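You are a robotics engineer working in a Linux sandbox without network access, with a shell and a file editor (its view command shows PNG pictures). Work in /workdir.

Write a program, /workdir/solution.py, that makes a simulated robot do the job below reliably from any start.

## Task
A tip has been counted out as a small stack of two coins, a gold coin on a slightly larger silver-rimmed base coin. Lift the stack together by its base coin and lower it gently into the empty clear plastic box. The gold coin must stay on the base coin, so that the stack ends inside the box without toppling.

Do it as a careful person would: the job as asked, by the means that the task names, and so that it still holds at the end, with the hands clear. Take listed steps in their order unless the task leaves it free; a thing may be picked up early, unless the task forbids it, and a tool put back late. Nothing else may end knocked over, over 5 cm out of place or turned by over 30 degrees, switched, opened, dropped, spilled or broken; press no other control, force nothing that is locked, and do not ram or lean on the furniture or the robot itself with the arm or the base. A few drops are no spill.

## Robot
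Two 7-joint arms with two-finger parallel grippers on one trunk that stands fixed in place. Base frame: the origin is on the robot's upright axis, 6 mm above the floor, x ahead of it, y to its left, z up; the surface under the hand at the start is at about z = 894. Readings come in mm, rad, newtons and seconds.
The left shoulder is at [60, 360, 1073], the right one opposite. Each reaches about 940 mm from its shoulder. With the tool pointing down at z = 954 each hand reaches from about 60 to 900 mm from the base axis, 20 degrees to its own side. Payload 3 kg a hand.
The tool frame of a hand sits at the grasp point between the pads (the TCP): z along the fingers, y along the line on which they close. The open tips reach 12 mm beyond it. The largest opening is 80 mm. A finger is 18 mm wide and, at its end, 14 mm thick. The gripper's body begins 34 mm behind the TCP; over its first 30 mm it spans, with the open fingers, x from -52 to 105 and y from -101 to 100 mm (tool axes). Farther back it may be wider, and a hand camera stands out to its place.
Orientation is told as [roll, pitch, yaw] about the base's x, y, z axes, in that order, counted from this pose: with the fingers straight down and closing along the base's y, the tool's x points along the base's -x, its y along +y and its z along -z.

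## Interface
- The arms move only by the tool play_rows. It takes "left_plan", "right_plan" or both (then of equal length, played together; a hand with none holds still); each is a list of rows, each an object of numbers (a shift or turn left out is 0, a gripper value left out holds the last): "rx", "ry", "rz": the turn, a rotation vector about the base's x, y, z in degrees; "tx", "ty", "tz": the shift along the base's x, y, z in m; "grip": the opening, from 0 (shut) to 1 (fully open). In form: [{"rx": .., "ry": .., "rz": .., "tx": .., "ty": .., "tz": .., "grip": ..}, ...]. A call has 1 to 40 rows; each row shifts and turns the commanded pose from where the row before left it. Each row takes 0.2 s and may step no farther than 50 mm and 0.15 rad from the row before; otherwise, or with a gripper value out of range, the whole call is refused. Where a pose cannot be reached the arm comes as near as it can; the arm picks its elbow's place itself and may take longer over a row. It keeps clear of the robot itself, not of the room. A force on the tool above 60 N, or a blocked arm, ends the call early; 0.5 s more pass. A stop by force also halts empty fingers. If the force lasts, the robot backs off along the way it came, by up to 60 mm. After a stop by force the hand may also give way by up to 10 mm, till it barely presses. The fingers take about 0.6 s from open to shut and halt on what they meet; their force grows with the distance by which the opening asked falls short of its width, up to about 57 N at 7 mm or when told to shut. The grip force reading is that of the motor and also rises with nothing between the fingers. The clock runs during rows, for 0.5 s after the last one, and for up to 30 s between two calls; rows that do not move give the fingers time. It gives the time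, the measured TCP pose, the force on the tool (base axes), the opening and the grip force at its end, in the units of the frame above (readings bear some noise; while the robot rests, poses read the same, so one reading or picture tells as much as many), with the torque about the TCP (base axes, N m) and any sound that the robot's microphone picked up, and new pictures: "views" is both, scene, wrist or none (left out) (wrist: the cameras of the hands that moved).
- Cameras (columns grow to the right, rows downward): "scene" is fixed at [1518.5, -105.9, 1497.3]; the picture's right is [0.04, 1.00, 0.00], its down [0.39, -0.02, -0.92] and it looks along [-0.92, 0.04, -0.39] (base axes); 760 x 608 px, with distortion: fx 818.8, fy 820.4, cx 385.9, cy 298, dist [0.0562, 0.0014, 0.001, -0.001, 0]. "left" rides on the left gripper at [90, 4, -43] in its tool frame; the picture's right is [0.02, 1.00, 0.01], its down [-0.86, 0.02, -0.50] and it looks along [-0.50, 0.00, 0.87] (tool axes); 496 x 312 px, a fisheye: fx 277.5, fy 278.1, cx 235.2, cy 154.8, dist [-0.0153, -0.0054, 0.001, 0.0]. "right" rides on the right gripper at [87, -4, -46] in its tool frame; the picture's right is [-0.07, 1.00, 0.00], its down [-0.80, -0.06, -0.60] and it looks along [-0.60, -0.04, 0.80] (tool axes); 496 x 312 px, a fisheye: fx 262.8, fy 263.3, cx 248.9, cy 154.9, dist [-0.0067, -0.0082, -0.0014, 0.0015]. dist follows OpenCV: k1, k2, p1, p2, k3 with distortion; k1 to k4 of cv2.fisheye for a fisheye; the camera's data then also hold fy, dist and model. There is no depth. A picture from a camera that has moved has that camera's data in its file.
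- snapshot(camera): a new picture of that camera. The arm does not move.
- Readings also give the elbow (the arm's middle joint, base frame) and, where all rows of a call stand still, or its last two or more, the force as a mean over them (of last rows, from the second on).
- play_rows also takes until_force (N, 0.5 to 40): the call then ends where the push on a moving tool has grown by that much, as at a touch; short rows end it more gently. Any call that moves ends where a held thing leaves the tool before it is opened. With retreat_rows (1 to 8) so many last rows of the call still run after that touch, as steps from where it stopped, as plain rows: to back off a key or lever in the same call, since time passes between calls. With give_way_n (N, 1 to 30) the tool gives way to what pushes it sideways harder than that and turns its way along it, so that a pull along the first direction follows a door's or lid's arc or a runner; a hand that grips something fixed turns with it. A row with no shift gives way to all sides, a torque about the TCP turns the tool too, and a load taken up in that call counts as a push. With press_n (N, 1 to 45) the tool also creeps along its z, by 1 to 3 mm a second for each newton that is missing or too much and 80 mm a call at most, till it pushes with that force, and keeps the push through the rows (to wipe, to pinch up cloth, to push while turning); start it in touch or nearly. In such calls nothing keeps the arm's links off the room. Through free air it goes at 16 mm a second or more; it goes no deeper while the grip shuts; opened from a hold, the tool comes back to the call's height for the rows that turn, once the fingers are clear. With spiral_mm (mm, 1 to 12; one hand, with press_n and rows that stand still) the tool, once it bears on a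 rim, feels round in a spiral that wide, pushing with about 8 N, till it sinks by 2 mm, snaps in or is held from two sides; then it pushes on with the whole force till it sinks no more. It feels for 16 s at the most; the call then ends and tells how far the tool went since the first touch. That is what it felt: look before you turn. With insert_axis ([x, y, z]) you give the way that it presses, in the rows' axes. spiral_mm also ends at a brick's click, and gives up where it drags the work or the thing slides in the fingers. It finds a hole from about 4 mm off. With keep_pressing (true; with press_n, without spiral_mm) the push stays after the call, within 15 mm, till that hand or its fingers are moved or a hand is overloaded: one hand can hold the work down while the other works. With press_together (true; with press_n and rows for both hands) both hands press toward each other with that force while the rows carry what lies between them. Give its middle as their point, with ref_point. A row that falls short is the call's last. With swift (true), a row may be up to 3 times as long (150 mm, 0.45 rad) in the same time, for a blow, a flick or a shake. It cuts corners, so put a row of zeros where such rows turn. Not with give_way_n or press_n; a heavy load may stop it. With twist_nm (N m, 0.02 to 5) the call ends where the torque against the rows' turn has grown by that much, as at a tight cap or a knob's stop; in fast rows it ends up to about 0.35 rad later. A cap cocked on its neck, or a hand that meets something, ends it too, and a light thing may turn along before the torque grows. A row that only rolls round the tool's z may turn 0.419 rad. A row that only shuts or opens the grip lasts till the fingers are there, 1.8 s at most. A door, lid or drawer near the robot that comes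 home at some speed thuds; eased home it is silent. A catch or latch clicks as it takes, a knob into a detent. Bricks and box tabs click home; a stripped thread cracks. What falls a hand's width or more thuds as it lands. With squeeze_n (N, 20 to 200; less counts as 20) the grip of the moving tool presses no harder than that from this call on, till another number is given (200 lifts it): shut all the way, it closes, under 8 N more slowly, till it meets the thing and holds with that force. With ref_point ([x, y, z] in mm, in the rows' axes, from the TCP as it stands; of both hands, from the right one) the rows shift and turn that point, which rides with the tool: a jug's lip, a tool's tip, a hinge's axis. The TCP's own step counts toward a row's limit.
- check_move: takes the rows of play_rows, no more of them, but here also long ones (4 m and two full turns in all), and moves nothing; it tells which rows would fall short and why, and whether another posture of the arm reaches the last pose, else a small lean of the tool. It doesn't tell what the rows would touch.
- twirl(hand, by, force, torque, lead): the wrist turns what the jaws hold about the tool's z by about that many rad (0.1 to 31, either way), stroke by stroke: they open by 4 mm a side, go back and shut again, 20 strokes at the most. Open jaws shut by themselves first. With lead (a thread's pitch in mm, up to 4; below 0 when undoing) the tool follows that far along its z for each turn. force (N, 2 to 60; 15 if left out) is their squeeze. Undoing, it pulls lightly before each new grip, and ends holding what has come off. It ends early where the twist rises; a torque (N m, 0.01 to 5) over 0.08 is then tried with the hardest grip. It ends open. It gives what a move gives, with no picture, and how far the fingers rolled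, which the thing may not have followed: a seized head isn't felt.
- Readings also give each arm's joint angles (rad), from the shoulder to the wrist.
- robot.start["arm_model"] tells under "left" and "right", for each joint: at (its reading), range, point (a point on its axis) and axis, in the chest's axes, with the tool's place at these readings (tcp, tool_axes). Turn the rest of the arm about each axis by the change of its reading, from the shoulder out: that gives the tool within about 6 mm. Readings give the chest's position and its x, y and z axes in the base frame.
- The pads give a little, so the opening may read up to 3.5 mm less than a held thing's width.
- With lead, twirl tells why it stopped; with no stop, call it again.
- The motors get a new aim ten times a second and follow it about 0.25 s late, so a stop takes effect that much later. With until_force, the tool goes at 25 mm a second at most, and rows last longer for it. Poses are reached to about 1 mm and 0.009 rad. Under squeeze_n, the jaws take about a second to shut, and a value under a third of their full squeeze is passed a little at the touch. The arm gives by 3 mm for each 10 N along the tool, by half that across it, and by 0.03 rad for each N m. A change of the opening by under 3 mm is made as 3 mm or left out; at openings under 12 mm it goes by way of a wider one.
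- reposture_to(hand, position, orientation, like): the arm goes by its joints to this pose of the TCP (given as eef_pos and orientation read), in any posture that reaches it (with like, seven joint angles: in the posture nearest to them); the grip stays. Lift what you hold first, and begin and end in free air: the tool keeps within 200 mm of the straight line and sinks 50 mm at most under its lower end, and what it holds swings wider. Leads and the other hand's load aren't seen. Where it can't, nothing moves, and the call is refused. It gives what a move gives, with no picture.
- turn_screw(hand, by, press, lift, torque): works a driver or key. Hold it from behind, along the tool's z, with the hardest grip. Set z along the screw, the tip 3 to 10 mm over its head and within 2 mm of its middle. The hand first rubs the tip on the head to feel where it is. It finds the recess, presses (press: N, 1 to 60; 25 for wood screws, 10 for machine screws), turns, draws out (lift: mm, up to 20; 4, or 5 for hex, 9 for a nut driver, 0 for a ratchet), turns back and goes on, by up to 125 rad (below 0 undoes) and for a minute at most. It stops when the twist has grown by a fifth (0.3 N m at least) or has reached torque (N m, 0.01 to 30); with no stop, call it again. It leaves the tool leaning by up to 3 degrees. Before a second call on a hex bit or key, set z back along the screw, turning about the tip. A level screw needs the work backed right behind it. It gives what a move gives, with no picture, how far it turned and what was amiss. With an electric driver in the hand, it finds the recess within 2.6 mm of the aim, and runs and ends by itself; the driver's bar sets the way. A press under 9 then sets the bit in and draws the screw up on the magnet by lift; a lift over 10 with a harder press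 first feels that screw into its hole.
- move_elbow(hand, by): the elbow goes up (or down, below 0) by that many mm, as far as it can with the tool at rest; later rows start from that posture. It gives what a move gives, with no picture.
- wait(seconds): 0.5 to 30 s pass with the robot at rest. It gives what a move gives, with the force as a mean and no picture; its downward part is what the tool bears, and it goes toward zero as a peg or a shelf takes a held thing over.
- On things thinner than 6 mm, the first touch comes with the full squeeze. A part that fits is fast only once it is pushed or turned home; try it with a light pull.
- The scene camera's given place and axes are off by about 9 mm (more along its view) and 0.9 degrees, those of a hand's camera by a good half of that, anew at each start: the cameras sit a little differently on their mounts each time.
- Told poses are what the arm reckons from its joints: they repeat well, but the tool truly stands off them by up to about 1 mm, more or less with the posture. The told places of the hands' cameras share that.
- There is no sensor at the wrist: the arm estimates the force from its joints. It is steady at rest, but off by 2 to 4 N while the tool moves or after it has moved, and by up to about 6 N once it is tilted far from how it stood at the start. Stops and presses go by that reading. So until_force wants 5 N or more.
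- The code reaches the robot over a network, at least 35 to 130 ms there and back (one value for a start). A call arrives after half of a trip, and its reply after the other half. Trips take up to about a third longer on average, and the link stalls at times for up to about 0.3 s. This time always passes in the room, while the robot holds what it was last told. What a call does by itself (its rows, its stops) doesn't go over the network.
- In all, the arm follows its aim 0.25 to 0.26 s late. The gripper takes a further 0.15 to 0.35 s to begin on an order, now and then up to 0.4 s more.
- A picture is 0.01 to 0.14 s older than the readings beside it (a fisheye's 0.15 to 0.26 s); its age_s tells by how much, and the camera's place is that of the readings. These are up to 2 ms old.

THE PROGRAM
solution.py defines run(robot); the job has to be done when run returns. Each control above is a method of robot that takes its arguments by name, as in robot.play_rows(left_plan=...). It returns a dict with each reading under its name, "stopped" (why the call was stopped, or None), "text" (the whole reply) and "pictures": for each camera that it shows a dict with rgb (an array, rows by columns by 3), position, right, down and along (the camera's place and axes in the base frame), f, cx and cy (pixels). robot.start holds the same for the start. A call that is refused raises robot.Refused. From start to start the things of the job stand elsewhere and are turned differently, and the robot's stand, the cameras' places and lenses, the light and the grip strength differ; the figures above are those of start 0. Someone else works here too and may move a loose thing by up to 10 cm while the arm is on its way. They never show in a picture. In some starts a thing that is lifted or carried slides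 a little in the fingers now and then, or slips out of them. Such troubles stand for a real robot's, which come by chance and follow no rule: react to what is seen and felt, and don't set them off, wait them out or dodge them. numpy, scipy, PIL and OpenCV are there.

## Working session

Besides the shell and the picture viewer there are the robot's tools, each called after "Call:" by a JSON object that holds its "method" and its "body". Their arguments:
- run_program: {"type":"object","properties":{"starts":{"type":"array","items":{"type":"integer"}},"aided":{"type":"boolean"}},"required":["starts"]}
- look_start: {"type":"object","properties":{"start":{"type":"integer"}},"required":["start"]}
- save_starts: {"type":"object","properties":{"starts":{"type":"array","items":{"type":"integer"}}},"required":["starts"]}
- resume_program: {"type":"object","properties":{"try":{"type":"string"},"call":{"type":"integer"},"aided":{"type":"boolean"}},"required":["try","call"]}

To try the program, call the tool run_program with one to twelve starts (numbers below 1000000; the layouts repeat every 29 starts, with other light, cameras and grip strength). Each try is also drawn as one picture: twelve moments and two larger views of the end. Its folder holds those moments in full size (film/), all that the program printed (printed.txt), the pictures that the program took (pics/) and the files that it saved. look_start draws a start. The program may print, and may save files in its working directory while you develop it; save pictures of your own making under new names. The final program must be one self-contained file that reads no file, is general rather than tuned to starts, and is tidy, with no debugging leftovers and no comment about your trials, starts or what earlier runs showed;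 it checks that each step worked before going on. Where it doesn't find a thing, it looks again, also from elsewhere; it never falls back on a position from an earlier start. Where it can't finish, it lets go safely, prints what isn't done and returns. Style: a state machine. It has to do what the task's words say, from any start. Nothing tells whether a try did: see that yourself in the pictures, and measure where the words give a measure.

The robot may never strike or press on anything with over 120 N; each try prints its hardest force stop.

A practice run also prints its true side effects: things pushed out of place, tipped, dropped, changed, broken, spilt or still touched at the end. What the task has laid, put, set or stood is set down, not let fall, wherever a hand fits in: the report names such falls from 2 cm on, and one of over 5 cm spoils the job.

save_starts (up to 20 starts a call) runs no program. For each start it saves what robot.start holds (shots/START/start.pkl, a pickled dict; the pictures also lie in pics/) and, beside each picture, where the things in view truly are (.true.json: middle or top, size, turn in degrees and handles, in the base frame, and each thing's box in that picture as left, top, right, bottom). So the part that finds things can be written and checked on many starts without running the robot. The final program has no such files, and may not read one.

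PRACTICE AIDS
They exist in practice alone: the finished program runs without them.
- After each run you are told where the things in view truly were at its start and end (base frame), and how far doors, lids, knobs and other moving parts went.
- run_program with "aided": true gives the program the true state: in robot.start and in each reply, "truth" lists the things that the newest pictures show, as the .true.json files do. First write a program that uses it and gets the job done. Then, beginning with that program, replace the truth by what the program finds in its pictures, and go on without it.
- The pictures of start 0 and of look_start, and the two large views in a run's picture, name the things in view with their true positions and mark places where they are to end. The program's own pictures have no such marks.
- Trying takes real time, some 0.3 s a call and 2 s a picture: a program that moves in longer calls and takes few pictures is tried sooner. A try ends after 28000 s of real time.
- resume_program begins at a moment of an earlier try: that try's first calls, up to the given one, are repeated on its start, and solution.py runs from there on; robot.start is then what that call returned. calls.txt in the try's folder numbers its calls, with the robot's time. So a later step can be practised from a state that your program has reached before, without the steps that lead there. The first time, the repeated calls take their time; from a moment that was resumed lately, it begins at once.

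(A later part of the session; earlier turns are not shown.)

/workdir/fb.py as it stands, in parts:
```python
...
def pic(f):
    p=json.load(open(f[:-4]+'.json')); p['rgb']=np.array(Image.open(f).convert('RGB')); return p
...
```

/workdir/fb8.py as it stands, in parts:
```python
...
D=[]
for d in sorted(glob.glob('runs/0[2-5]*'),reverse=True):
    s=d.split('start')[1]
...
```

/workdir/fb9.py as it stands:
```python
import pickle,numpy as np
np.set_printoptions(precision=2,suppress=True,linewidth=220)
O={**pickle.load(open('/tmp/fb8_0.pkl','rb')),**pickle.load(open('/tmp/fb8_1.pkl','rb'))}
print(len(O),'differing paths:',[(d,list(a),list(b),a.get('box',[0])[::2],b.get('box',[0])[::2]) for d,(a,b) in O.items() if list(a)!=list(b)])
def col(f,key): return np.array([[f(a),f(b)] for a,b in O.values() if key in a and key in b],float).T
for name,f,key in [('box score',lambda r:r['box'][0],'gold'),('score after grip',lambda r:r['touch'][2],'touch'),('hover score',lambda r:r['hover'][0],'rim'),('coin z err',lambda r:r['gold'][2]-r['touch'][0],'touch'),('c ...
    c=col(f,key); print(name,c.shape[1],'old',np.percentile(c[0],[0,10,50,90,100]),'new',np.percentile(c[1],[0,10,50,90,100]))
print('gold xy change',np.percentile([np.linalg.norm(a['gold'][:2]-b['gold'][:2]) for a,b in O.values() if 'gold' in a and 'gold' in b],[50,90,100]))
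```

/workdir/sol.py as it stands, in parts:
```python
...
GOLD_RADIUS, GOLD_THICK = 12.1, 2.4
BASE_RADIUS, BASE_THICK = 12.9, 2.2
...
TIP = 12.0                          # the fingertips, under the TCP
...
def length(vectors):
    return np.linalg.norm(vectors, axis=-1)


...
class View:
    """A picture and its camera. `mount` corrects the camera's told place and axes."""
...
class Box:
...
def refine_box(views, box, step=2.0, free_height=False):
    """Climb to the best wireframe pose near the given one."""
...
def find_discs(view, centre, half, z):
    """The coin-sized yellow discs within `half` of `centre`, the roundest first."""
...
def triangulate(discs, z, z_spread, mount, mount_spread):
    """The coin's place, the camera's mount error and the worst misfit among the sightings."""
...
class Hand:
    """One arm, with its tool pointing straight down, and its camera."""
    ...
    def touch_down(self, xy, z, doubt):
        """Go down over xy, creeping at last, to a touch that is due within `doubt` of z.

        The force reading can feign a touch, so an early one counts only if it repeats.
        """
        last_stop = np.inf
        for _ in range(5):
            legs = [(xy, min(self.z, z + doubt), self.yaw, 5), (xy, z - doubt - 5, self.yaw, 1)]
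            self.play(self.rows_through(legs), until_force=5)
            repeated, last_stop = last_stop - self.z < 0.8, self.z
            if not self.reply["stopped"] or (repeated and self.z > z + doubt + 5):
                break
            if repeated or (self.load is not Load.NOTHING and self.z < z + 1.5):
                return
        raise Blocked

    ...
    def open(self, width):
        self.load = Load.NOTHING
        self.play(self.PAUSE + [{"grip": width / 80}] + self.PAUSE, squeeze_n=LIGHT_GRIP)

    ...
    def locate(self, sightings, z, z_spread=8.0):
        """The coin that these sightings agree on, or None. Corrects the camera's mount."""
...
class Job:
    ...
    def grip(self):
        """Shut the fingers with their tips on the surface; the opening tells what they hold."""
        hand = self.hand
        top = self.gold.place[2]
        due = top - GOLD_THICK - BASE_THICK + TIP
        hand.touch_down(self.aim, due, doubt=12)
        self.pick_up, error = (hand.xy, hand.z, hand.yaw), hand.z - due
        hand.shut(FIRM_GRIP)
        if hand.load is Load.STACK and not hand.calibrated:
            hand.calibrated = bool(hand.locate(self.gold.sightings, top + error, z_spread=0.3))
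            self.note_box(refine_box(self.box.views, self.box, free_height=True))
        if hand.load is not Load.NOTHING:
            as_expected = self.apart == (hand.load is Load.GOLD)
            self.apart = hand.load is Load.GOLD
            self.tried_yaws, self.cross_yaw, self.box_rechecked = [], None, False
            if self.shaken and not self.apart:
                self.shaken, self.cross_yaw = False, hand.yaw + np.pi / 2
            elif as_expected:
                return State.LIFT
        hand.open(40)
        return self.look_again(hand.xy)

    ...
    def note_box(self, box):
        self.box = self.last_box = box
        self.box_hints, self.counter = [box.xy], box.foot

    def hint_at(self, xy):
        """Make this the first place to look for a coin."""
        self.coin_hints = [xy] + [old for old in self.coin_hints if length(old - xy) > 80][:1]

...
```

View /tmp/s215.png

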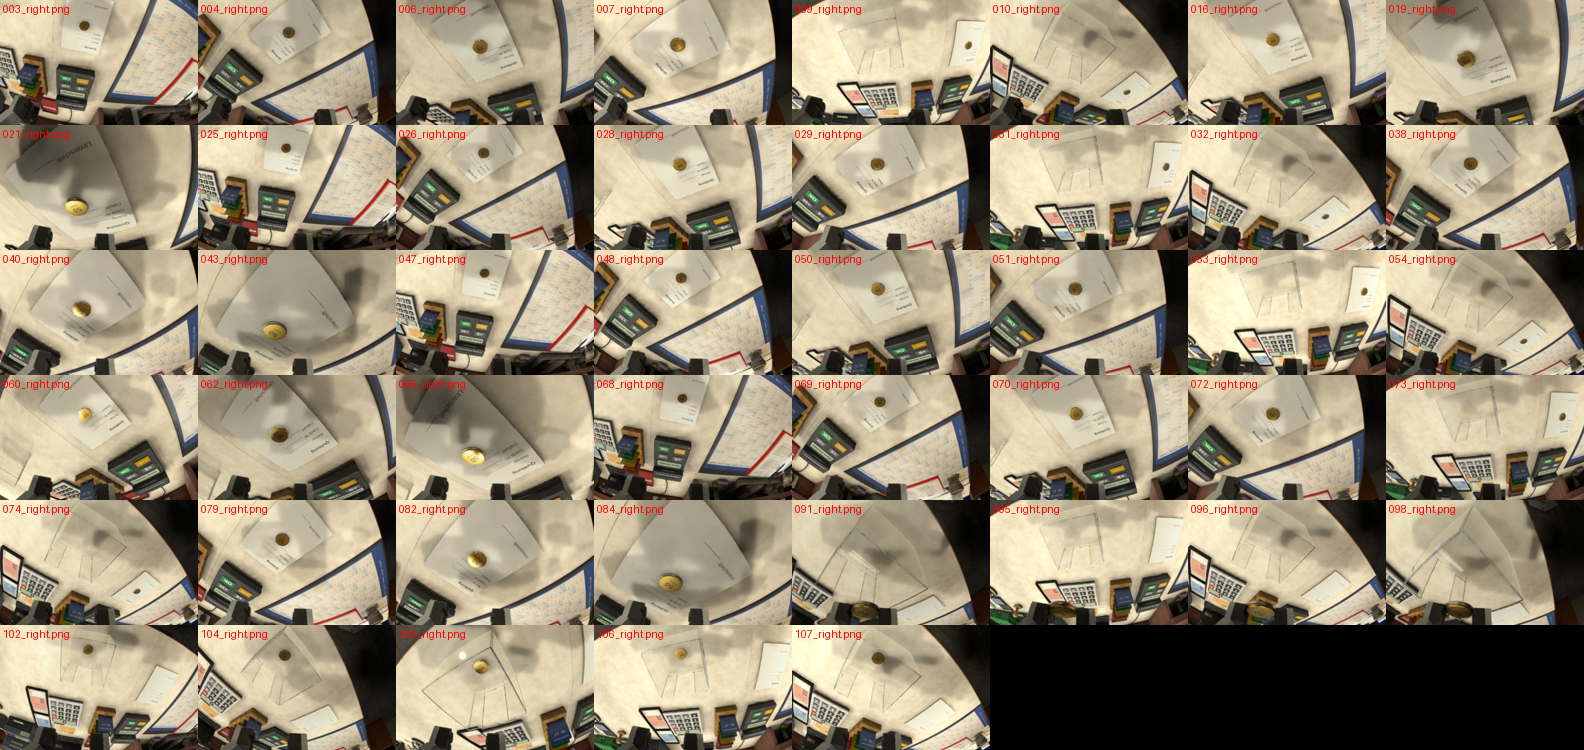

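View /tmp/s178.png

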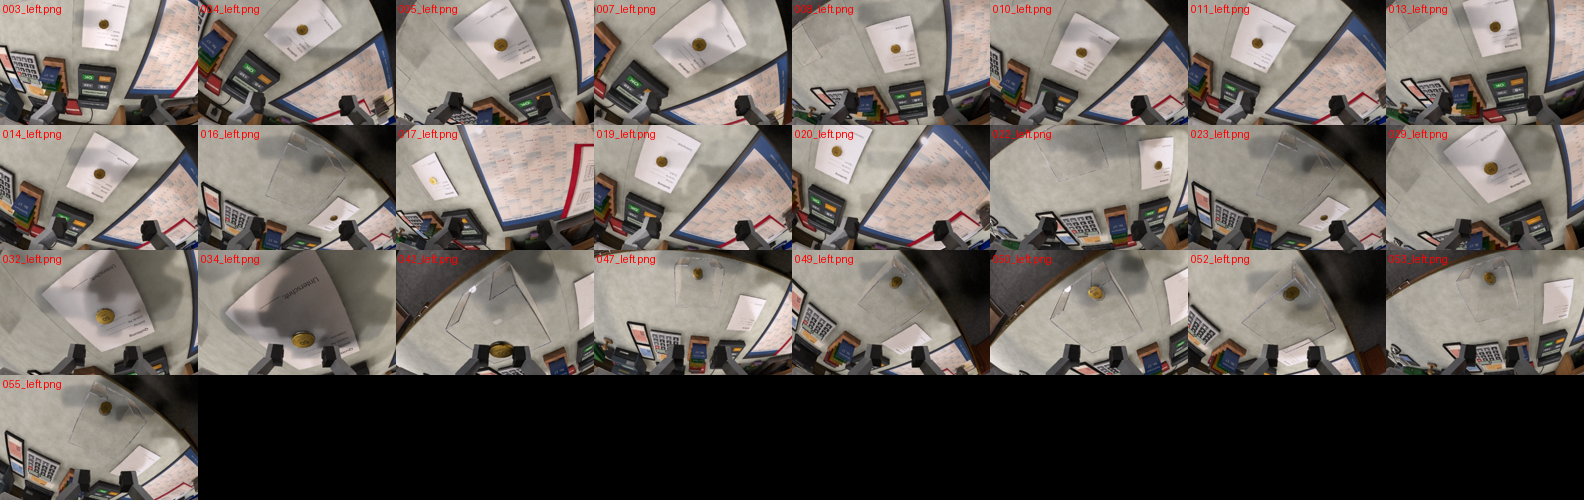

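```bash
cd /workdir && sed -n '13,21p;58,72p' runs/059_start215/calls.txt | sed 's/ s play_rows//' | tr '\n' ';'; echo; cat > /tmp/z215.py <<'E'
import sys; sys.path.insert(0,'/workdir')
from fb import *
d='runs/059_start215/pics/%03d_right.png'
for ns in ([3,4,6,7,16,19,21],[3,4,6,7,9,10,16,19,21],[25,26,28,29,31,32,38,40,43],[47,48,50,51,53,54,60,62,65],[68,69,70,72,73,74,79,82,84]):
    m=np.zeros(6); ds=[]; place=np.array([665,-17,908.5])
    for n in ns:
        v=View(pic(d%n),m)
        c=find_discs(v,place[:2],40,place[2])
        if c and not c[0].glare and c[0].roundness>.8: ds.append(c[0])
        if len(ds)>1: place,m[:],mis=triangulate(ds,place[2],8,np.zeros(6),Hand.MOUNT_SPREAD)
    print(len(ds),place,'true top 917.2',m*[1,1,1,100,100,100],'%.2f'%mis,'%.1f'%length(m/Hand.MOUNT_SPREAD))
p,m2,mis=triangulate(ds,917.2,.3,np.zeros(6),Hand.MOUNT_SPREAD); print(p,m2*[1,1,1,100,100,100],mis,length(m2/Hand.MOUNT_SPREAD))
E
python3 /tmp/z215.py
```

```text
13 40.8;14 43.3;15 44.3;16 51.7;17 53.3;18 56.2;19 58.6;20 61.8;21 65.1;58 160.7;59 164.3;60 165.2;61 167.8;62 168.7;63 175.8;64 177.8;65 179.5;66 181.5;67 183.4;68 185.2;69 187.9;70 191.5;71 194.8;72 198.0;
6 [664.63 -16.5  933.33] true top 917.2 [ 3.5   1.37  1.33  0.64 -0.54  0.04] 0.28 1.0
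8 [664.63 -16.28 932.24] true top 917.2 [ 2.26  0.43  1.76  0.78 -1.44  0.52] 0.68 1.5
8 [663.96 -16.41 932.65] true top 917.2 [ 1.85  1.27  1.47  0.41 -1.52  0.35] 0.71 1.4
8 [663.92 -16.63 933.03] true top 917.2 [ 1.56  1.21  1.26  0.55 -1.52  0.35] 0.48 1.4
8 [663.59 -16.55 930.71] true top 917.2 [ 2.43 -0.22  2.04  0.58 -1.34  0.7 ] 0.89 1.5
[663.6  -16.46 917.23] [ 2.79 -8.48 12.36  0.55 -1.27  0.7 ] 0.8543956743693386 2.853164565355344
```

```bash
cd /workdir && cp sol.py sol18.py && python3 - <<'E'
def rep(p,a,b):
    s=open(p).read(); assert s.count(a)==1,a
    open(p,'w').write(s.replace(a,b))
rep('src/f_hand.py','''        last_stop = np.inf
        for _ in range(5):
            legs = [(xy, min(self.z, z + doubt), self.yaw, 5), (xy, z - doubt - 5, self.yaw, 1)]
''','''        last_stop, lowest = np.inf, z - 2 * doubt - 2
        for _ in range(5):
            legs = [(xy, min(self.z, z + doubt), self.yaw, 5), (xy, lowest, self.yaw, 1)]
''')
rep('src/g_job.py','''        top = self.gold.place[2]
        due = top - GOLD_THICK - BASE_THICK + TIP
''','''        due = self.gold.place[2] - GOLD_THICK - BASE_THICK + TIP
''')
rep('src/g_job.py','''            hand.calibrated = bool(hand.locate(self.gold.sightings, top + error, z_spread=0.3))
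            self.note_box(refine_box(self.box.views, self.box, free_height=True))
''','''            self.correct_heights(error)
''')
rep('src/g_job.py','''    def hint_at(self, xy):
''','''    def correct_heights(self, error):
        """Finish the camera's calibration: things were felt this much higher than they looked."""
        hand, gold, box = self.hand, self.gold, self.box
        hand.calibrated = bool(hand.locate(gold.sightings, gold.place[2] + error, z_spread=0.3))
        if hand.calibrated:
            raised = Box(box.xy, box.yaw, box.foot + error)
            self.note_box(refine_box(box.views, raised, free_height=True))

    def hint_at(self, xy):
''')
E
sh build.sh; awk 'length>100' sol.py; sed -i 's/sol17/sol18/g; s/runs\/0\[2-5\]\*/runs\/0[3-5]*/' fb8.py
export OMP_NUM_THREADS=1; (python3 fb8.py 0 & python3 fb8.py 1; wait); python3 fb9.py && cp sol.py solution.py && rm -rf src_v19 && cp -r src src_v19
```

```text
25 differing paths: []
box score 17 old [0.41 0.45 0.61 0.66 0.7 ] new [0.41 0.45 0.61 0.66 0.7 ]
score after grip 17 old [0.41 0.45 0.61 0.66 0.69] new [0.41 0.45 0.61 0.67 0.69]
hover score 11 old [0.38 0.4  0.55 0.64 0.65] new [0.38 0.4  0.56 0.63 0.66]
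coin z err 17 old [-10.91  -7.88  -0.96   3.37   6.27] new [-10.91  -7.88  -0.96   3.37   6.27]
calibrated 17 old [1. 1. 1. 1. 1.] new [1. 1. 1. 1. 1.]
rim err 11 old [-3.72 -3.4  -2.29 -1.58 -1.23] new [-3.63 -2.91 -2.67 -1.62 -1.38]
gold xy change [0. 0. 0.]
```

Call:
{"method": "run_program", "body": {"starts": [215,216,217,218,219,220,221,222,223,224,225,226]}}

```text
start 215: the program ran to its end; ended at 213 s after 87 calls; force stops 0; side effects: none; picture: runs/060_start215/film.png
truly, at the start (base frame, mm): two euro coin middle [665.0, -17.0, 914.0], turned -96.0 degrees; note box middle [571.0, -257.0, 951.0], turned -4.0 degrees; fifty cent coin middle [665.0, -17.0, 916.0], turned -96.0 degrees; receipt pad middle [665.0, -17.0, 910.0], turned -96.0 degrees; plus key middle [761.0, -361.0, 926.0], slid to -0.0 (shut 0.0, open 2.0)
truly, at the end (base frame, mm): two euro coin middle [649.0, -272.0, 911.0], turned -96.0 degrees; note box middle [648.0, -271.0, 951.0], turned -4.0 degrees; fifty cent coin middle [649.0, -271.0, 913.0], turned -145.0 degrees; zero key middle [770.0, -278.0, 926.0], slid to -0.0 (shut 0.0, open 2.0); comma key middle [767.0, -306.0, 926.0], slid to -0.0 (shut 0.0, open 2.0); equals key middle [764.0, -334.0, 926.0], slid to -0.0 (shut 0.0, open 2.0); player card middle [794.0, -174.0, 954.0], turned -96.0 degrees; plus key middle [761.0, -361.0, 926.0], slid to -0.0 (shut 0.0, open 2.0); one key middle [796.0, -281.0, 926.0], slid to -0.0 (shut 0.0, open 2.0); two key middle [793.0, -309.0, 926.0], slid to -0.0 (shut 0.0, open 2.0); three key middle [790.0, -336.0, 926.0], slid to -0.0 (shut 0.0, open 2.0); minus key middle [787.0, -364.0, 926.0], slid to -0.0 (shut 0.0, open 2.0); player card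 middle [830.0, -178.0, 954.0], turned -96.0 degrees; four key middle [822.0, -283.0, 926.0], slid to -0.0 (shut 0.0, open 2.0); five key middle [819.0, -311.0, 926.0], slid to -0.0 (shut 0.0, open 2.0); six key middle [816.0, -339.0, 926.0], slid to -0.0 (shut 0.0, open 2.0)
truly, parts that move: plus key slides from 0 (shut) to 2 (open) mm: -0 at the start, -0 to -0 on the way, -0 at the end; pay out key slides from 0 (shut) to 2 (open) mm: -0 at the start, -0 to -0 on the way, -0 at the end; ok key slides from 0 (shut) to 2 (open) mm: -0 at the start, -0 to -0 on the way, -0 at the end; plus five key slides from 0 (shut) to 2 (open) mm: -0 at the start, -0 to -0 on the way, -0 at the end; plus ten key slides from 0 (shut) to 2 (open) mm: -0 at the start, -0 to -0 on the way, -0 at the end; zero key slides from 0 (shut) to 2 (open) mm: -0 at the start, -0 to -0 on the way, -0 at the end; one key slides from 0 (shut) to 2 (open) mm: -0 at the start, -0 to -0 on the way, -0 at the end; comma key slides from 0 (shut) to 2 (open) mm: -0 at the start, -0 to -0 on the way, -0 at the end
Done: the coins lie stacked in the box.

start 216: the program ran to its end; ended at 119 s after 45 calls; force stops 0; side effects: none; picture: runs/060_start216/film.png
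truly, at the start (base frame, mm): two euro coin middle [697.0, 161.0, 912.0], turned -83.0 degrees; note box middle [722.0, -22.0, 949.0], turned -136.0 degrees
truly, at the end (base frame, mm): two euro coin middle [670.0, 17.0, 909.0], turned -84.0 degrees; note box middle [672.0, 17.0, 949.0], turned -136.0 degrees; fifty cent coin middle [670.0, 17.0, 911.0], turned -84.0 degrees; player card middle [836.0, 41.0, 952.0], turned -91.0 degrees; receipt pad middle [695.0, 161.0, 908.0], turned -83.0 degrees; player card middle [872.0, 40.0, 952.0], turned -91.0 degrees; zero key middle [858.0, -70.0, 924.0], slid to -0.0 (shut 0.0, open 2.0); player card middle [908.0, 39.0, 952.0], turned -91.0 degrees; ok key middle [861.0, 154.0, 938.0], slid to -0.0 (shut 0.0, open 2.0); comma key middle [861.0, -98.0, 924.0], slid to -0.0 (shut 0.0, open 2.0); one key middle [884.0, -67.0, 924.0], slid to -0.0 (shut 0.0, open 2.0); equals key middle [864.0, -126.0, 924.0], slid to -0.0 (shut 0.0, open 2.0); card rack middle [906.0, 39.0, 918.0], turned -91.0 degrees; two key middle [887.0, -95.0, 924.0], slid to -0.0 (shut 0.0, open 2.0); four key middle [909.0, -64.0, 924.0], slid to -0.0 (shut 0.0, open 2.0); player card middle [944.0, 38.0, 952.0], turned -91.0 degrees
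truly, parts that move: ok key slides from 0 (shut) to 2 (open) mm: -0 at the start, -0 to -0 on the way, -0 at the end; pay out key slides from 0 (shut) to 2 (open) mm: -0 at the start, -0 to -0 on the way, -0 at the end; plus ten key slides from 0 (shut) to 2 (open) mm: -0 at the start, -0 to -0 on the way, -0 at the end; plus five key slides from 0 (shut) to 2 (open) mm: -0 at the start, -0 to -0 on the way, -0 at the end; zero key slides from 0 (shut) to 2 (open) mm: -0 at the start, -0 to -0 on the way, -0 at the end; one key slides from 0 (shut) to 2 (open) mm: -0 at the start, -0 to -0 on the way, -0 at the end; comma key slides from 0 (shut) to 2 (open) mm: -0 at the start, -0 to -0 on the way, -0 at the end; equals key slides from 0 (shut) to 2 (open) mm: -0 at the start, -0 to -0 on the way, -0 at the end
Done: the coins lie stacked in the box.

start 217: the program ran to its end; ended at 87 s after 32 calls; force stops 0; side effects: none; picture: runs/060_start217/film.png
truly, at the start (base frame, mm): two euro coin middle [692.0, 72.0, 913.0], turned -93.0 degrees; note box middle [653.0, -225.0, 950.0], turned 142.0 degrees; fifty cent coin middle [692.0, 72.0, 916.0], turned -93.0 degrees; receipt pad middle [692.0, 72.0, 909.0], turned -93.0 degrees
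truly, at the end (base frame, mm): two euro coin middle [652.0, -225.0, 910.0], turned -93.0 degrees; note box middle [654.0, -225.0, 950.0], turned 142.0 degrees; fifty cent coin middle [651.0, -225.0, 913.0], turned -93.0 degrees; equals key middle [810.0, -238.0, 926.0], slid to -0.0 (shut 0.0, open 2.0); comma key middle [811.0, -210.0, 926.0], slid to -0.0 (shut 0.0, open 2.0); plus key middle [808.0, -266.0, 926.0], slid to -0.0 (shut 0.0, open 2.0); zero key middle [813.0, -182.0, 926.0], slid to -0.0 (shut 0.0, open 2.0); player card middle [789.0, -80.0, 954.0], turned -93.0 degrees; three key middle [836.0, -240.0, 926.0], slid to -0.0 (shut 0.0, open 2.0); two key middle [837.0, -212.0, 926.0], slid to -0.0 (shut 0.0, open 2.0); minus key middle [834.0, -268.0, 926.0], slid to -0.0 (shut 0.0, open 2.0); one key middle [838.0, -184.0, 926.0], slid to -0.0 (shut 0.0, open 2.0); player card middle [825.0, -82.0, 954.0], turned -93.0 degrees; six key middle [862.0, -241.0, 926.0], slid to -0.0 (shut 0.0, open 2.0); five key middle [863.0, -213.0, 926.0], slid to -0.0 (shut 0.0, open 2.0); times key middle [860.0, -269.0, 926.0], slid to -0.0 (shut 0.0, open 2.0)
truly, parts that move: ok key slides from 0 (shut) to 2 (open) mm: -0 at the start, -0 to -0 on the way, -0 at the end; pay out key slides from 0 (shut) to 2 (open) mm: -0 at the start, -0 to -0 on the way, -0 at the end; plus ten key slides from 0 (shut) to 2 (open) mm: -0 at the start, -0 to -0 on the way, -0 at the end; plus five key slides from 0 (shut) to 2 (open) mm: -0 at the start, -0 to -0 on the way, -0 at the end; zero key slides from 0 (shut) to 2 (open) mm: -0 at the start, -0 to -0 on the way, -0 at the end; equals key slides from 0 (shut) to 2 (open) mm: -0 at the start, -0 to -0 on the way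, -0 at the end; plus key slides from 0 (shut) to 2 (open) mm: -0 at the start, -0 to -0 on the way, -0 at the end; comma key slides from 0 (shut) to 2 (open) mm: -0 at the start, -0 to -0 on the way, -0 at the end
Done: the coins lie stacked in the box.

start 218: the program ran to its end; ended at 92 s after 35 calls; force stops 0; side effects: none; picture: runs/060_start218/film.png
truly, at the start (base frame, mm): two euro coin middle [622.0, 108.0, 916.0], turned -85.0 degrees; note box middle [595.0, -53.0, 953.0], turned 39.0 degrees; fifty cent coin middle [622.0, 108.0, 918.0], turned -85.0 degrees; receipt pad middle [622.0, 108.0, 912.0], turned -85.0 degrees; comma key middle [758.0, -157.0, 928.0], slid to -0.0 (shut 0.0, open 2.0); zero key middle [751.0, -130.0, 928.0], slid to -0.0 (shut 0.0, open 2.0); equals key middle [765.0, -184.0, 928.0], slid to -0.0 (shut 0.0, open 2.0); plus key middle [772.0, -211.0, 928.0], slid to -0.0 (shut 0.0, open 2.0); two key middle [783.0, -151.0, 928.0], slid to -0.0 (shut 0.0, open 2.0); one key middle [777.0, -124.0, 928.0], slid to -0.0 (shut 0.0, open 2.0); three key middle [790.0, -178.0, 928.0], slid to -0.0 (shut 0.0, open 2.0); minus key middle [797.0, -205.0, 928.0], slid to -0.0 (shut 0.0, open 2.0)
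truly, at the end (base frame, mm): two euro coin middle [637.0, -122.0, 913.0], turned -115.0 degrees; note box middle [638.0, -123.0, 953.0], turned 42.0 degrees; fifty cent coin middle [637.0, -122.0, 915.0], turned -115.0 degrees; zero key middle [751.0, -130.0, 928.0], slid to -0.0 (shut 0.0, open 2.0); comma key middle [758.0, -157.0, 928.0], slid to -0.0 (shut 0.0, open 2.0); one key middle [777.0, -124.0, 928.0], slid to -0.0 (shut 0.0, open 2.0); equals key middle [765.0, -184.0, 928.0], slid to -0.0 (shut 0.0, open 2.0); two key middle [783.0, -151.0, 928.0], slid to -0.0 (shut 0.0, open 2.0); player card middle [802.0, -4.0, 957.0], turned -94.0 degrees; four key middle [802.0, -117.0, 928.0], slid to -0.0 (shut 0.0, open 2.0); three key middle [790.0, -178.0, 928.0], slid to -0.0 (shut 0.0, open 2.0); plus key middle [772.0, -211.0, 928.0], slid to -0.0 (shut 0.0, open 2.0); five key middle [809.0, -145.0, 928.0], slid to -0.0 (shut 0.0, open 2.0); minus key middle [797.0, -205.0, 928.0], slid to -0.0 (shut 0.0, open 2.0); six key middle [815.0, -172.0, 928.0], slid to -0.0 (shut 0.0, open 2.0); seven key middle [827.0, -111.0, 928.0], slid to -0.0 (shut 0.0, open 2.0)
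truly, parts that move: comma key slides from 0 (shut) to 2 (open) mm: -0 at the start, -0 to -0 on the way, -0 at the end; zero key slides from 0 (shut) to 2 (open) mm: -0 at the start, -0 to -0 on the way, -0 at the end; equals key slides from 0 (shut) to 2 (open) mm: -0 at the start, -0 to -0 on the way, -0 at the end; plus key slides from 0 (shut) to 2 (open) mm: -0 at the start, -0 to -0 on the way, -0 at the end; two key slides from 0 (shut) to 2 (open) mm: -0 at the start, -0 to -0 on the way, -0 at the end; one key slides from 0 (shut) to 2 (open) mm: -0 at the start, -0 to -0 on the way, -0 at the end; three key slides from 0 (shut) to 2 (open) mm: -0 at the start, -0 to -0 on the way, -0 at the end; minus key slides from 0 (shut) to 2 (open) mm: -0 at the start, -0 to -0 on the way, -0 at the end
Done: the coins lie stacked in the box.

start 219: the program ran to its end; ended at 86 s after 31 calls; force stops 0; side effects: none; picture: runs/060_start219/film.png
truly, at the start (base frame, mm): two euro coin middle [693.0, 49.0, 910.0], turned -89.0 degrees; note box middle [627.0, -187.0, 947.0], turned 107.0 degrees; fifty cent coin middle [693.0, 49.0, 913.0], turned -89.0 degrees; receipt pad middle [693.0, 49.0, 906.0], turned -89.0 degrees; pay out key middle [854.0, 79.0, 937.0], slid to -0.0 (shut 0.0, open 2.0); ok key middle [855.0, 27.0, 937.0], slid to -0.0 (shut 0.0, open 2.0); plus five key middle [892.0, 80.0, 937.0], slid to -0.0 (shut 0.0, open 2.0)
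truly, at the end (base frame, mm): two euro coin middle [627.0, -187.0, 907.0], turned -89.0 degrees; note box middle [627.0, -187.0, 947.0], turned 107.0 degrees; fifty cent coin middle [627.0, -187.0, 910.0], turned -89.0 degrees; player card middle [813.0, -90.0, 951.0], turned -90.0 degrees; comma key middle [831.0, -205.0, 923.0], slid to -0.0 (shut 0.0, open 2.0); zero key middle [832.0, -177.0, 923.0], slid to -0.0 (shut 0.0, open 2.0); equals key middle [830.0, -233.0, 923.0], slid to -0.0 (shut 0.0, open 2.0); plus key middle [828.0, -261.0, 923.0], slid to -0.0 (shut 0.0, open 2.0); player card middle [849.0, -90.0, 951.0], turned -90.0 degrees; two key middle [857.0, -206.0, 923.0], slid to -0.0 (shut 0.0, open 2.0); one key middle [858.0, -178.0, 923.0], slid to -0.0 (shut 0.0, open 2.0); three key middle [856.0, -234.0, 923.0], slid to -0.0 (shut 0.0, open 2.0); minus key middle [854.0, -262.0, 923.0], slid to -0.0 (shut 0.0, open 2.0); player card middle [885.0, -90.0, 951.0], turned -90.0 degrees; five key middle [883.0, -207.0, 923.0], slid to -0.0 (shut 0.0, open 2.0); four key middle [884.0, -179.0, 923.0], slid to -0.0 (shut 0.0, open 2.0)
truly, parts that move: pay out key slides from 0 (shut) to 2 (open) mm: -0 at the start, -0 to -0 on the way, -0 at the end; ok key slides from 0 (shut) to 2 (open) mm: -0 at the start, -0 to -0 on the way, -0 at the end; plus five key slides from 0 (shut) to 2 (open) mm: -0 at the start, -0 to -0 on the way, -0 at the end; plus ten key slides from 0 (shut) to 2 (open) mm: -0 at the start, -0 to -0 on the way, -0 at the end; zero key slides from 0 (shut) to 2 (open) mm: -0 at the start, -0 to -0 on the way, -0 at the end; one key slides from 0 (shut) to 2 (open) mm: -0 at the start, -0 to -0 on the way, -0 at the end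; comma key slides from 0 (shut) to 2 (open) mm: -0 at the start, -0 to -0 on the way, -0 at the end; equals key slides from 0 (shut) to 2 (open) mm: -0 at the start, -0 to -0 on the way, -0 at the end
Done: the coins lie stacked in the box.

start 220: the program ran to its end; ended at 154 s after 55 calls; force stops 0; side effects: none; picture: runs/060_start220/film.png
truly, at the start (base frame, mm): two euro coin middle [658.0, 150.0, 904.0], turned -85.0 degrees; note box middle [565.0, -155.0, 940.0], turned -83.0 degrees; fifty cent coin middle [658.0, 150.0, 906.0], turned -85.0 degrees; receipt pad middle [658.0, 150.0, 899.0], turned -85.0 degrees; player card middle [767.0, 18.0, 944.0], turned -90.0 degrees; pay out key middle [817.0, 190.0, 930.0], slid to -0.0 (shut 0.0, open 2.0); player card middle [803.0, 18.0, 944.0], turned -90.0 degrees; ok key middle [822.0, 138.0, 930.0], slid to -0.0 (shut 0.0, open 2.0); player card middle [839.0, 18.0, 944.0], turned -90.0 degrees; plus five key middle [855.0, 193.0, 930.0], slid to -0.0 (shut 0.0, open 2.0); plus ten key middle [860.0, 141.0, 930.0], slid to -0.0 (shut 0.0, open 2.0); card rack middle [837.0, 18.0, 909.0], turned -90.0 degrees; player card middle [875.0, 18.0, 944.0], turned -90.0 degrees; zero key middle [791.0, -86.0, 916.0], slid to -0.0 (shut 0.0, open 2.0); plus key middle [796.0, -170.0, 916.0], slid to -0.0 (shut 0.0, open 2.0); card terminal middle [887.0, 169.0, 924.0], turned -85.0 degrees
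truly, at the end (base frame, mm): two euro coin middle [565.0, -156.0, 901.0], turned -85.0 degrees; note box middle [565.0, -156.0, 940.0], turned -83.0 degrees; fifty cent coin middle [555.0, -158.0, 903.0], turned -79.0 degrees; plus key middle [796.0, -170.0, 916.0], slid to -0.0 (shut 0.0, open 2.0); equals key middle [795.0, -142.0, 916.0], slid to -0.0 (shut 0.0, open 2.0); comma key middle [793.0, -114.0, 916.0], slid to -0.0 (shut 0.0, open 2.0); zero key middle [791.0, -86.0, 916.0], slid to -0.0 (shut 0.0, open 2.0); minus key middle [822.0, -168.0, 916.0], slid to -0.0 (shut 0.0, open 2.0); three key middle [820.0, -140.0, 916.0], slid to -0.0 (shut 0.0, open 2.0); two key middle [819.0, -112.0, 916.0], slid to -0.0 (shut 0.0, open 2.0); player card middle [767.0, 18.0, 944.0], turned -90.0 degrees; one key middle [817.0, -84.0, 916.0], slid to -0.0 (shut 0.0, open 2.0); times key middle [848.0, -166.0, 916.0], slid to -0.0 (shut 0.0, open 2.0); six key middle [846.0, -138.0, 916.0], slid to -0.0 (shut 0.0, open 2.0); five key middle [845.0, -110.0, 916.0], slid to -0.0 (shut 0.0, open 2.0); player card middle [803.0, 18.0, 944.0], turned -90.0 degrees
truly, parts that move: pay out key slides from 0 (shut) to 2 (open) mm: -0 at the start, -0 to -0 on the way, -0 at the end; ok key slides from 0 (shut) to 2 (open) mm: -0 at the start, -0 to -0 on the way, -0 at the end; plus five key slides from 0 (shut) to 2 (open) mm: -0 at the start, -0 to -0 on the way, -0 at the end; plus ten key slides from 0 (shut) to 2 (open) mm: -0 at the start, -0 to -0 on the way, -0 at the end; zero key slides from 0 (shut) to 2 (open) mm: -0 at the start, -0 to -0 on the way, -0 at the end; plus key slides from 0 (shut) to 2 (open) mm: -0 at the start, -0 to -0 on the way, -0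 at the end; one key slides from 0 (shut) to 2 (open) mm: -0 at the start, -0 to -0 on the way, -0 at the end; equals key slides from 0 (shut) to 2 (open) mm: -0 at the start, -0 to -0 on the way, -0 at the end
Not done: the coins are not seen stacked in the box; the gold coin can't be found.

start 221: the program ran to its end; ended at 803 s after 346 calls; force stops 0; side effects: note box was pushed out of place; tub coin was pushed out of place; picture: runs/060_start221/film.png
truly, at the start (base frame, mm): two euro coin middle [630.0, 98.0, 908.0], turned -90.0 degrees; note box middle [653.0, -55.0, 945.0], turned -162.0 degrees; fifty cent coin middle [630.0, 98.0, 911.0], turned -90.0 degrees; receipt pad middle [630.0, 98.0, 904.0], turned -90.0 degrees; pay out key middle [793.0, 124.0, 935.0], slid to -0.0 (shut 0.0, open 2.0); plus key middle [715.0, -226.0, 921.0], slid to -0.0 (shut 0.0, open 2.0); equals key middle [714.0, -198.0, 921.0], slid to -0.0 (shut 0.0, open 2.0); comma key middle [714.0, -170.0, 921.0], slid to -0.0 (shut 0.0, open 2.0); ok key middle [792.0, 72.0, 935.0], slid to -0.0 (shut 0.0, open 2.0); zero key middle [713.0, -142.0, 921.0], slid to -0.0 (shut 0.0, open 2.0); minus key middle [741.0, -225.0, 921.0], slid to -0.0 (shut 0.0, open 2.0); three key middle [740.0, -197.0, 921.0], slid to -0.0 (shut 0.0, open 2.0); two key middle [740.0, -169.0, 921.0], slid to -0.0 (shut 0.0, open 2.0); one key middle [739.0, -141.0, 921.0], slid to -0.0 (shut 0.0, open 2.0)
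truly, at the end (base frame, mm): two euro coin middle [631.0, 2.0, 902.0], turned -88.0 degrees; note box middle [637.0, -117.0, 945.0], turned -162.0 degrees; player card middle [775.0, -44.0, 949.0], turned -90.0 degrees; fifty cent coin middle [658.0, 29.0, 903.0], turned -44.0 degrees; ok key middle [792.0, 72.0, 935.0], slid to -0.0 (shut 0.0, open 2.0); receipt pad middle [626.0, 114.0, 904.0], turned -91.0 degrees; player card middle [811.0, -45.0, 949.0], turned -90.0 degrees; pay out key middle [793.0, 124.0, 935.0], slid to -0.0 (shut 0.0, open 2.0); plus ten key middle [830.0, 71.0, 935.0], slid to -0.0 (shut 0.0, open 2.0); player card middle [847.0, -45.0, 949.0], turned -90.0 degrees; plus five key middle [831.0, 123.0, 935.0], slid to -0.0 (shut 0.0, open 2.0); zero key middle [712.0, -165.0, 921.0], slid to -0.0 (shut 0.0, open 2.0); one key middle [738.0, -161.0, 921.0], slid to -0.0 (shut 0.0, open 2.0); card rack middle [845.0, -45.0, 914.0], turned -90.0 degrees; player card middle [883.0, -45.0, 949.0], turned -90.0 degrees; four key middle [763.0, -156.0, 921.0], slid to -0.0 (shut 0.0, open 2.0)
truly, parts that move: pay out key slides from 0 (shut) to 2 (open) mm: -0 at the start, -0 to -0 on the way, -0 at the end; plus key slides from 0 (shut) to 2 (open) mm: -0 at the start, -0 to -0 on the way, -0 at the end; equals key slides from 0 (shut) to 2 (open) mm: -0 at the start, -0 to -0 on the way, -0 at the end; comma key slides from 0 (shut) to 2 (open) mm: -0 at the start, -0 to -0 on the way, -0 at the end; ok key slides from 0 (shut) to 2 (open) mm: -0 at the start, -0 to -0 on the way, -0 at the end; zero key slides from 0 (shut) to 2 (open) mm: -0 at the start, -0 to -0 on the way, -0 at the end; minus key slides from 0 (shut) to 2 (open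) mm: -0 at the start, -0 to -0 on the way, -0 at the end; three key slides from 0 (shut) to 2 (open) mm: -0 at the start, -0 to -0 on the way, -0 at the end
Not done: the coins are not seen stacked in the box; the step FIND_GOLD came up too often.

start 222: the program ran to its end; ended at 205 s after 80 calls; force stops 0; side effects: none; picture: runs/060_start222/film.png
truly, at the start (base frame, mm): two euro coin middle [631.0, 88.0, 899.0], turned -85.0 degrees; note box middle [673.0, -156.0, 936.0], turned -155.0 degrees; fifty cent coin middle [631.0, 88.0, 901.0], turned -85.0 degrees; receipt pad middle [631.0, 88.0, 895.0], turned -85.0 degrees; player card middle [746.0, -26.0, 939.0], turned -88.0 degrees; plus key middle [790.0, -233.0, 911.0], slid to -0.0 (shut 0.0, open 2.0); pay out key middle [790.0, 126.0, 925.0], slid to -0.0 (shut 0.0, open 2.0); player card middle [782.0, -25.0, 939.0], turned -88.0 degrees; ok key middle [794.0, 75.0, 925.0], slid to -0.0 (shut 0.0, open 2.0); equals key middle [788.0, -205.0, 911.0], slid to -0.0 (shut 0.0, open 2.0); minus key middle [816.0, -231.0, 911.0], slid to -0.0 (shut 0.0, open 2.0); ten euro banknote middle [827.0, -297.0, 896.0], its own corners [[767.0, -337.0, 896.0], [894.0, -324.0, 896.0], [886.0, -257.0, 896.0], [760.0, -270.0, 896.0]], 100% lying open; comma key middle [785.0, -177.0, 911.0], slid to -0.0 (shut 0.0, open 2.0); three key middle [813.0, -203.0, 911.0], slid to -0.0 (shut 0.0, open 2.0); times key middle [842.0, -229.0, 911.0], slid to -0.0 (shut 0.0, open 2.0); player card middle [818.0, -24.0, 939.0], turned -88.0 degrees
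truly, at the end (base frame, mm): two euro coin middle [672.0, -156.0, 896.0], turned -91.0 degrees; note box middle [673.0, -156.0, 936.0], turned -155.0 degrees; fifty cent coin middle [672.0, -156.0, 898.0], turned -92.0 degrees; player card middle [746.0, -26.0, 939.0], turned -88.0 degrees; zero key middle [783.0, -149.0, 911.0], slid to -0.0 (shut 0.0, open 2.0); comma key middle [785.0, -177.0, 911.0], slid to -0.0 (shut 0.0, open 2.0); equals key middle [788.0, -205.0, 911.0], slid to -0.0 (shut 0.0, open 2.0); player card middle [782.0, -25.0, 939.0], turned -88.0 degrees; one key middle [809.0, -147.0, 911.0], slid to -0.0 (shut 0.0, open 2.0); plus key middle [790.0, -233.0, 911.0], slid to -0.0 (shut 0.0, open 2.0); two key middle [811.0, -175.0, 911.0], slid to -0.0 (shut 0.0, open 2.0); three key middle [813.0, -203.0, 911.0], slid to -0.0 (shut 0.0, open 2.0); minus key middle [816.0, -231.0, 911.0], slid to -0.0 (shut 0.0, open 2.0); four key middle [835.0, -145.0, 911.0], slid to -0.0 (shut 0.0, open 2.0); five key middle [837.0, -173.0, 911.0], slid to -0.0 (shut 0.0, open 2.0); player card middle [818.0, -24.0, 939.0], turned -88.0 degrees
truly, parts that move: plus key slides from 0 (shut) to 2 (open) mm: -0 at the start, -0 to -0 on the way, -0 at the end; pay out key slides from 0 (shut) to 2 (open) mm: -0 at the start, -0 to -0 on the way, -0 at the end; ok key slides from 0 (shut) to 2 (open) mm: -0 at the start, -0 to -0 on the way, -0 at the end; equals key slides from 0 (shut) to 2 (open) mm: -0 at the start, -0 to -0 on the way, -0 at the end; minus key slides from 0 (shut) to 2 (open) mm: -0 at the start, -0 to -0 on the way, -0 at the end; comma key slides from 0 (shut) to 2 (open) mm: -0 at the start, -0 to -0 on the way, -0 at the end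; three key slides from 0 (shut) to 2 (open) mm: -0 at the start, -0 to -0 on the way, -0 at the end; times key slides from 0 (shut) to 2 (open) mm: -0 at the start, -0 to -0 on the way, -0 at the end
Done: the coins lie stacked in the box.

start 223: the program ran to its end; ended at 79 s after 30 calls; force stops 0; side effects: none; picture: runs/060_start223/film.png
truly, at the start (base frame, mm): two euro coin middle [645.0, 29.0, 902.0], turned -95.0 degrees; note box middle [514.0, -107.0, 939.0], turned -128.0 degrees; fifty cent coin middle [645.0, 29.0, 904.0], turned -95.0 degrees; receipt pad middle [645.0, 29.0, 898.0], turned -95.0 degrees; pay out key middle [808.0, 40.0, 928.0], slid to -0.0 (shut 0.0, open 2.0); ok key middle [804.0, -11.0, 928.0], slid to -0.0 (shut 0.0, open 2.0); plus five key middle [846.0, 37.0, 928.0], slid to -0.0 (shut 0.0, open 2.0); player card middle [759.0, -120.0, 942.0], turned -103.0 degrees
truly, at the end (base frame, mm): two euro coin middle [513.0, -107.0, 899.0], turned -96.0 degrees; note box middle [514.0, -107.0, 939.0], turned -128.0 degrees; fifty cent coin middle [513.0, -107.0, 901.0], turned -96.0 degrees; receipt pad middle [644.0, 26.0, 898.0], turned -96.0 degrees; player card middle [759.0, -120.0, 942.0], turned -103.0 degrees; player card middle [794.0, -128.0, 942.0], turned -103.0 degrees; zero key middle [754.0, -230.0, 914.0], slid to -0.0 (shut 0.0, open 2.0); comma key middle [752.0, -258.0, 914.0], slid to -0.0 (shut 0.0, open 2.0); one key middle [780.0, -232.0, 914.0], slid to -0.0 (shut 0.0, open 2.0); ok key middle [804.0, -11.0, 928.0], slid to -0.0 (shut 0.0, open 2.0); equals key middle [749.0, -286.0, 914.0], slid to -0.0 (shut 0.0, open 2.0); player card middle [829.0, -136.0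, 942.0], turned -103.0 degrees; two key middle [778.0, -260.0, 914.0], slid to -0.0 (shut 0.0, open 2.0); plus key middle [747.0, -313.0, 914.0], slid to -0.0 (shut 0.0, open 2.0); three key middle [775.0, -288.0, 914.0], slid to -0.0 (shut 0.0, open 2.0); four key middle [806.0, -235.0, 914.0], slid to -0.0 (shut 0.0, open 2.0)
truly, parts that move: pay out key slides from 0 (shut) to 2 (open) mm: -0 at the start, -0 to -0 on the way, -0 at the end; ok key slides from 0 (shut) to 2 (open) mm: -0 at the start, -0 to -0 on the way, -0 at the end; plus five key slides from 0 (shut) to 2 (open) mm: -0 at the start, -0 to -0 on the way, -0 at the end; plus ten key slides from 0 (shut) to 2 (open) mm: -0 at the start, -0 to -0 on the way, -0 at the end; zero key slides from 0 (shut) to 2 (open) mm: -0 at the start, -0 to -0 on the way, -0 at the end; one key slides from 0 (shut) to 2 (open) mm: -0 at the start, -0 to -0 on the way, -0 at the end; comma key slides from 0 (shut) to 2 (open) mm: -0 at the start, -0 to -0 on the way, -0 at the end; equals key slides from 0 (shut) to 2 (open) mm: -0 at the start, -0 to -0 on the way, -0 at the end
Done: the coins lie stacked in the box.

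start 224: the program ran to its end; ended at 74 s after 30 calls; force stops 0; side effects: none; picture: runs/060_start224/film.png
truly, at the start (base frame, mm): two euro coin middle [693.0, 90.0, 906.0], turned -90.0 degrees; note box middle [658.0, -91.0, 943.0], turned 123.0 degrees; fifty cent coin middle [693.0, 90.0, 909.0], turned -90.0 degrees; receipt pad middle [693.0, 90.0, 902.0], turned -90.0 degrees
truly, at the end (base frame, mm): two euro coin middle [657.0, -91.0, 903.0], turned -90.0 degrees; note box middle [658.0, -91.0, 943.0], turned 123.0 degrees; fifty cent coin middle [658.0, -91.0, 906.0], turned -90.0 degrees; player card middle [823.0, -35.0, 947.0], turned -97.0 degrees; receipt pad middle [693.0, 91.0, 902.0], turned -90.0 degrees; player card middle [859.0, -39.0, 947.0], turned -97.0 degrees; zero key middle [827.0, -157.0, 919.0], slid to -0.0 (shut 0.0, open 2.0); comma key middle [827.0, -185.0, 919.0], slid to -0.0 (shut 0.0, open 2.0); one key middle [853.0, -157.0, 919.0], slid to -0.0 (shut 0.0, open 2.0); equals key middle [827.0, -213.0, 919.0], slid to -0.0 (shut 0.0, open 2.0); player card middle [895.0, -44.0, 947.0], turned -97.0 degrees; two key middle [853.0, -185.0, 919.0], slid to -0.0 (shut 0.0, open 2.0); ok key middle [855.0, 65.0, 933.0], slid to -0.0 (shut 0.0, open 2.0); plus key middle [827.0, -241.0, 919.0], slid to -0.0 (shut 0.0, open 2.0); four key middle [879.0, -157.0, 919.0], slid to -0.0 (shut 0.0, open 2.0); three key middle [853.0, -213.0, 919.0], slid to -0.0 (shut 0.0, open 2.0)
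truly, parts that move: pay out key slides from 0 (shut) to 2 (open) mm: -0 at the start, -0 to -0 on the way, -0 at the end; ok key slides from 0 (shut) to 2 (open) mm: -0 at the start, -0 to -0 on the way, -0 at the end; plus five key slides from 0 (shut) to 2 (open) mm: -0 at the start, -0 to -0 on the way, -0 at the end; plus ten key slides from 0 (shut) to 2 (open) mm: -0 at the start, -0 to -0 on the way, -0 at the end; zero key slides from 0 (shut) to 2 (open) mm: -0 at the start, -0 to -0 on the way, -0 at the end; one key slides from 0 (shut) to 2 (open) mm: -0 at the start, -0 to -0 on the way, -0 at the end; comma key slides from 0 (shut) to 2 (open) mm: -0 at the start, -0 to -0 on the way, -0 at the end; equals key slides from 0 (shut) to 2 (open) mm: -0 at the start, -0 to -0 on the way, -0 at the end
Done: the coins lie stacked in the box.

start 225: the program ran to its end; ended at 81 s after 30 calls; force stops 0; side effects: none; picture: runs/060_start225/film.png
truly, at the start (base frame, mm): two euro coin middle [655.0, 54.0, 898.0], turned -95.0 degrees; note box middle [640.0, -232.0, 935.0], turned 150.0 degrees; fifty cent coin middle [655.0, 54.0, 900.0], turned -95.0 degrees; receipt pad middle [655.0, 54.0, 894.0], turned -95.0 degrees; pay out key middle [818.0, 66.0, 924.0], slid to -0.0 (shut 0.0, open 2.0); ok key middle [814.0, 15.0, 924.0], slid to -0.0 (shut 0.0, open 2.0); plus five key middle [856.0, 63.0, 924.0], slid to -0.0 (shut 0.0, open 2.0); plus ten key middle [852.0, 12.0, 924.0], slid to -0.0 (shut 0.0, open 2.0); player card middle [786.0, -93.0, 939.0], turned -91.0 degrees; card terminal middle [884.0, 35.0, 919.0], turned -95.0 degrees; player card middle [822.0, -94.0, 939.0], turned -91.0 degrees; plus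 key middle [760.0, -288.0, 910.0], slid to -0.0 (shut 0.0, open 2.0); desk pad middle [760.0, 482.0, 892.0], turned -95.0 degrees; player card middle [858.0, -94.0, 939.0], turned -91.0 degrees; equals key middle [763.0, -260.0, 910.0], slid to -0.0 (shut 0.0, open 2.0)
truly, at the end (base frame, mm): two euro coin middle [640.0, -232.0, 895.0], turned -95.0 degrees; note box middle [640.0, -232.0, 935.0], turned 150.0 degrees; fifty cent coin middle [639.0, -232.0, 897.0], turned -95.0 degrees; comma key middle [765.0, -232.0, 910.0], slid to -0.0 (shut 0.0, open 2.0); equals key middle [763.0, -260.0, 910.0], slid to -0.0 (shut 0.0, open 2.0); zero key middle [767.0, -204.0, 910.0], slid to -0.0 (shut 0.0, open 2.0); plus key middle [760.0, -288.0, 910.0], slid to -0.0 (shut 0.0, open 2.0); two key middle [791.0, -234.0, 910.0], slid to -0.0 (shut 0.0, open 2.0); three key middle [789.0, -262.0, 910.0], slid to -0.0 (shut 0.0, open 2.0); one key middle [793.0, -206.0, 910.0], slid to -0.0 (shut 0.0, open 2.0); minus key middle [786.0, -290.0, 910.0], slid to -0.0 (shut 0.0, open 2.0); player card middle [786.0, -93.0, 939.0], turned -91.0 degrees; five key middle [817.0, -236.0, 910.0], slid to -0.0 (shut 0.0, open 2.0); six key middle [815.0, -264.0, 910.0], slid to -0.0 (shut 0.0, open 2.0); four key middle [819.0, -209.0, 910.0], slid to -0.0 (shut 0.0, open 2.0); times key middle [812.0, -292.0, 910.0], slid to -0.0 (shut 0.0, open 2.0)
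truly, parts that move: pay out key slides from 0 (shut) to 2 (open) mm: -0 at the start, -0 to -0 on the way, -0 at the end; ok key slides from 0 (shut) to 2 (open) mm: -0 at the start, -0 to -0 on the way, -0 at the end; plus five key slides from 0 (shut) to 2 (open) mm: -0 at the start, -0 to -0 on the way, -0 at the end; plus ten key slides from 0 (shut) to 2 (open) mm: -0 at the start, -0 to -0 on the way, -0 at the end; plus key slides from 0 (shut) to 2 (open) mm: -0 at the start, -0 to -0 on the way, -0 at the end; equals key slides from 0 (shut) to 2 (open) mm: -0 at the start, -0 to -0 on the way, -0 at the end; zero key slides from 0 (shut) to 2 (open) mm: -0 at the start, -0 to -0 on the way, -0 at the end; one key slides from 0 (shut) to 2 (open) mm: -0 at the start, -0 to -0 on the way, -0 at the end
Done: the coins lie stacked in the box.

start 226: the program ran to its end; ended at 79 s after 30 calls; force stops 0; side effects: none; picture: runs/060_start226/film.png
truly, at the start (base frame, mm): two euro coin middle [674.0, 51.0, 904.0], turned -93.0 degrees; note box middle [669.0, -188.0, 941.0], turned 120.0 degrees; fifty cent coin middle [674.0, 51.0, 906.0], turned -93.0 degrees; receipt pad middle [674.0, 51.0, 900.0], turned -93.0 degrees
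truly, at the end (base frame, mm): two euro coin middle [669.0, -187.0, 901.0], turned -92.0 degrees; note box middle [669.0, -188.0, 941.0], turned 120.0 degrees; fifty cent coin middle [669.0, -188.0, 903.0], turned -93.0 degrees; zero key middle [784.0, -185.0, 916.0], slid to -0.0 (shut 0.0, open 2.0); comma key middle [782.0, -213.0, 916.0], slid to -0.0 (shut 0.0, open 2.0); equals key middle [780.0, -241.0, 916.0], slid to -0.0 (shut 0.0, open 2.0); plus key middle [778.0, -269.0, 916.0], slid to -0.0 (shut 0.0, open 2.0); one key middle [810.0, -187.0, 916.0], slid to -0.0 (shut 0.0, open 2.0); player card middle [823.0, -100.0, 945.0], turned -86.0 degrees; two key middle [808.0, -215.0, 916.0], slid to -0.0 (shut 0.0, open 2.0); three key middle [806.0, -243.0, 916.0], slid to -0.0 (shut 0.0, open 2.0); minus key middle [804.0, -270.0, 916.0], slid to -0.0 (shut 0.0, open 2.0); four key middle [836.0, -189.0, 916.0], slid to -0.0 (shut 0.0, open 2.0); five key middle [834.0, -216.0, 916.0], slid to -0.0 (shut 0.0, open 2.0); six key middle [832.0, -244.0, 916.0], slid to -0.0 (shut 0.0, open 2.0); player card middle [859.0, -97.0, 945.0], turned -86.0 degrees
truly, parts that move: ok key slides from 0 (shut) to 2 (open) mm: -0 at the start, -0 to -0 on the way, -0 at the end; pay out key slides from 0 (shut) to 2 (open) mm: -0 at the start, -0 to -0 on the way, -0 at the end; plus ten key slides from 0 (shut) to 2 (open) mm: -0 at the start, -0 to -0 on the way, -0 at the end; plus five key slides from 0 (shut) to 2 (open) mm: -0 at the start, -0 to -0 on the way, -0 at the end; zero key slides from 0 (shut) to 2 (open) mm: -0 at the start, -0 to -0 on the way, -0 at the end; one key slides from 0 (shut) to 2 (open) mm: -0 at the start, -0 to -0 on the way,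 -0 at the end; comma key slides from 0 (shut) to 2 (open) mm: -0 at the start, -0 to -0 on the way, -0 at the end; equals key slides from 0 (shut) to 2 (open) mm: -0 at the start, -0 to -0 on the way, -0 at the end
Done: the coins lie stacked in the box.
```

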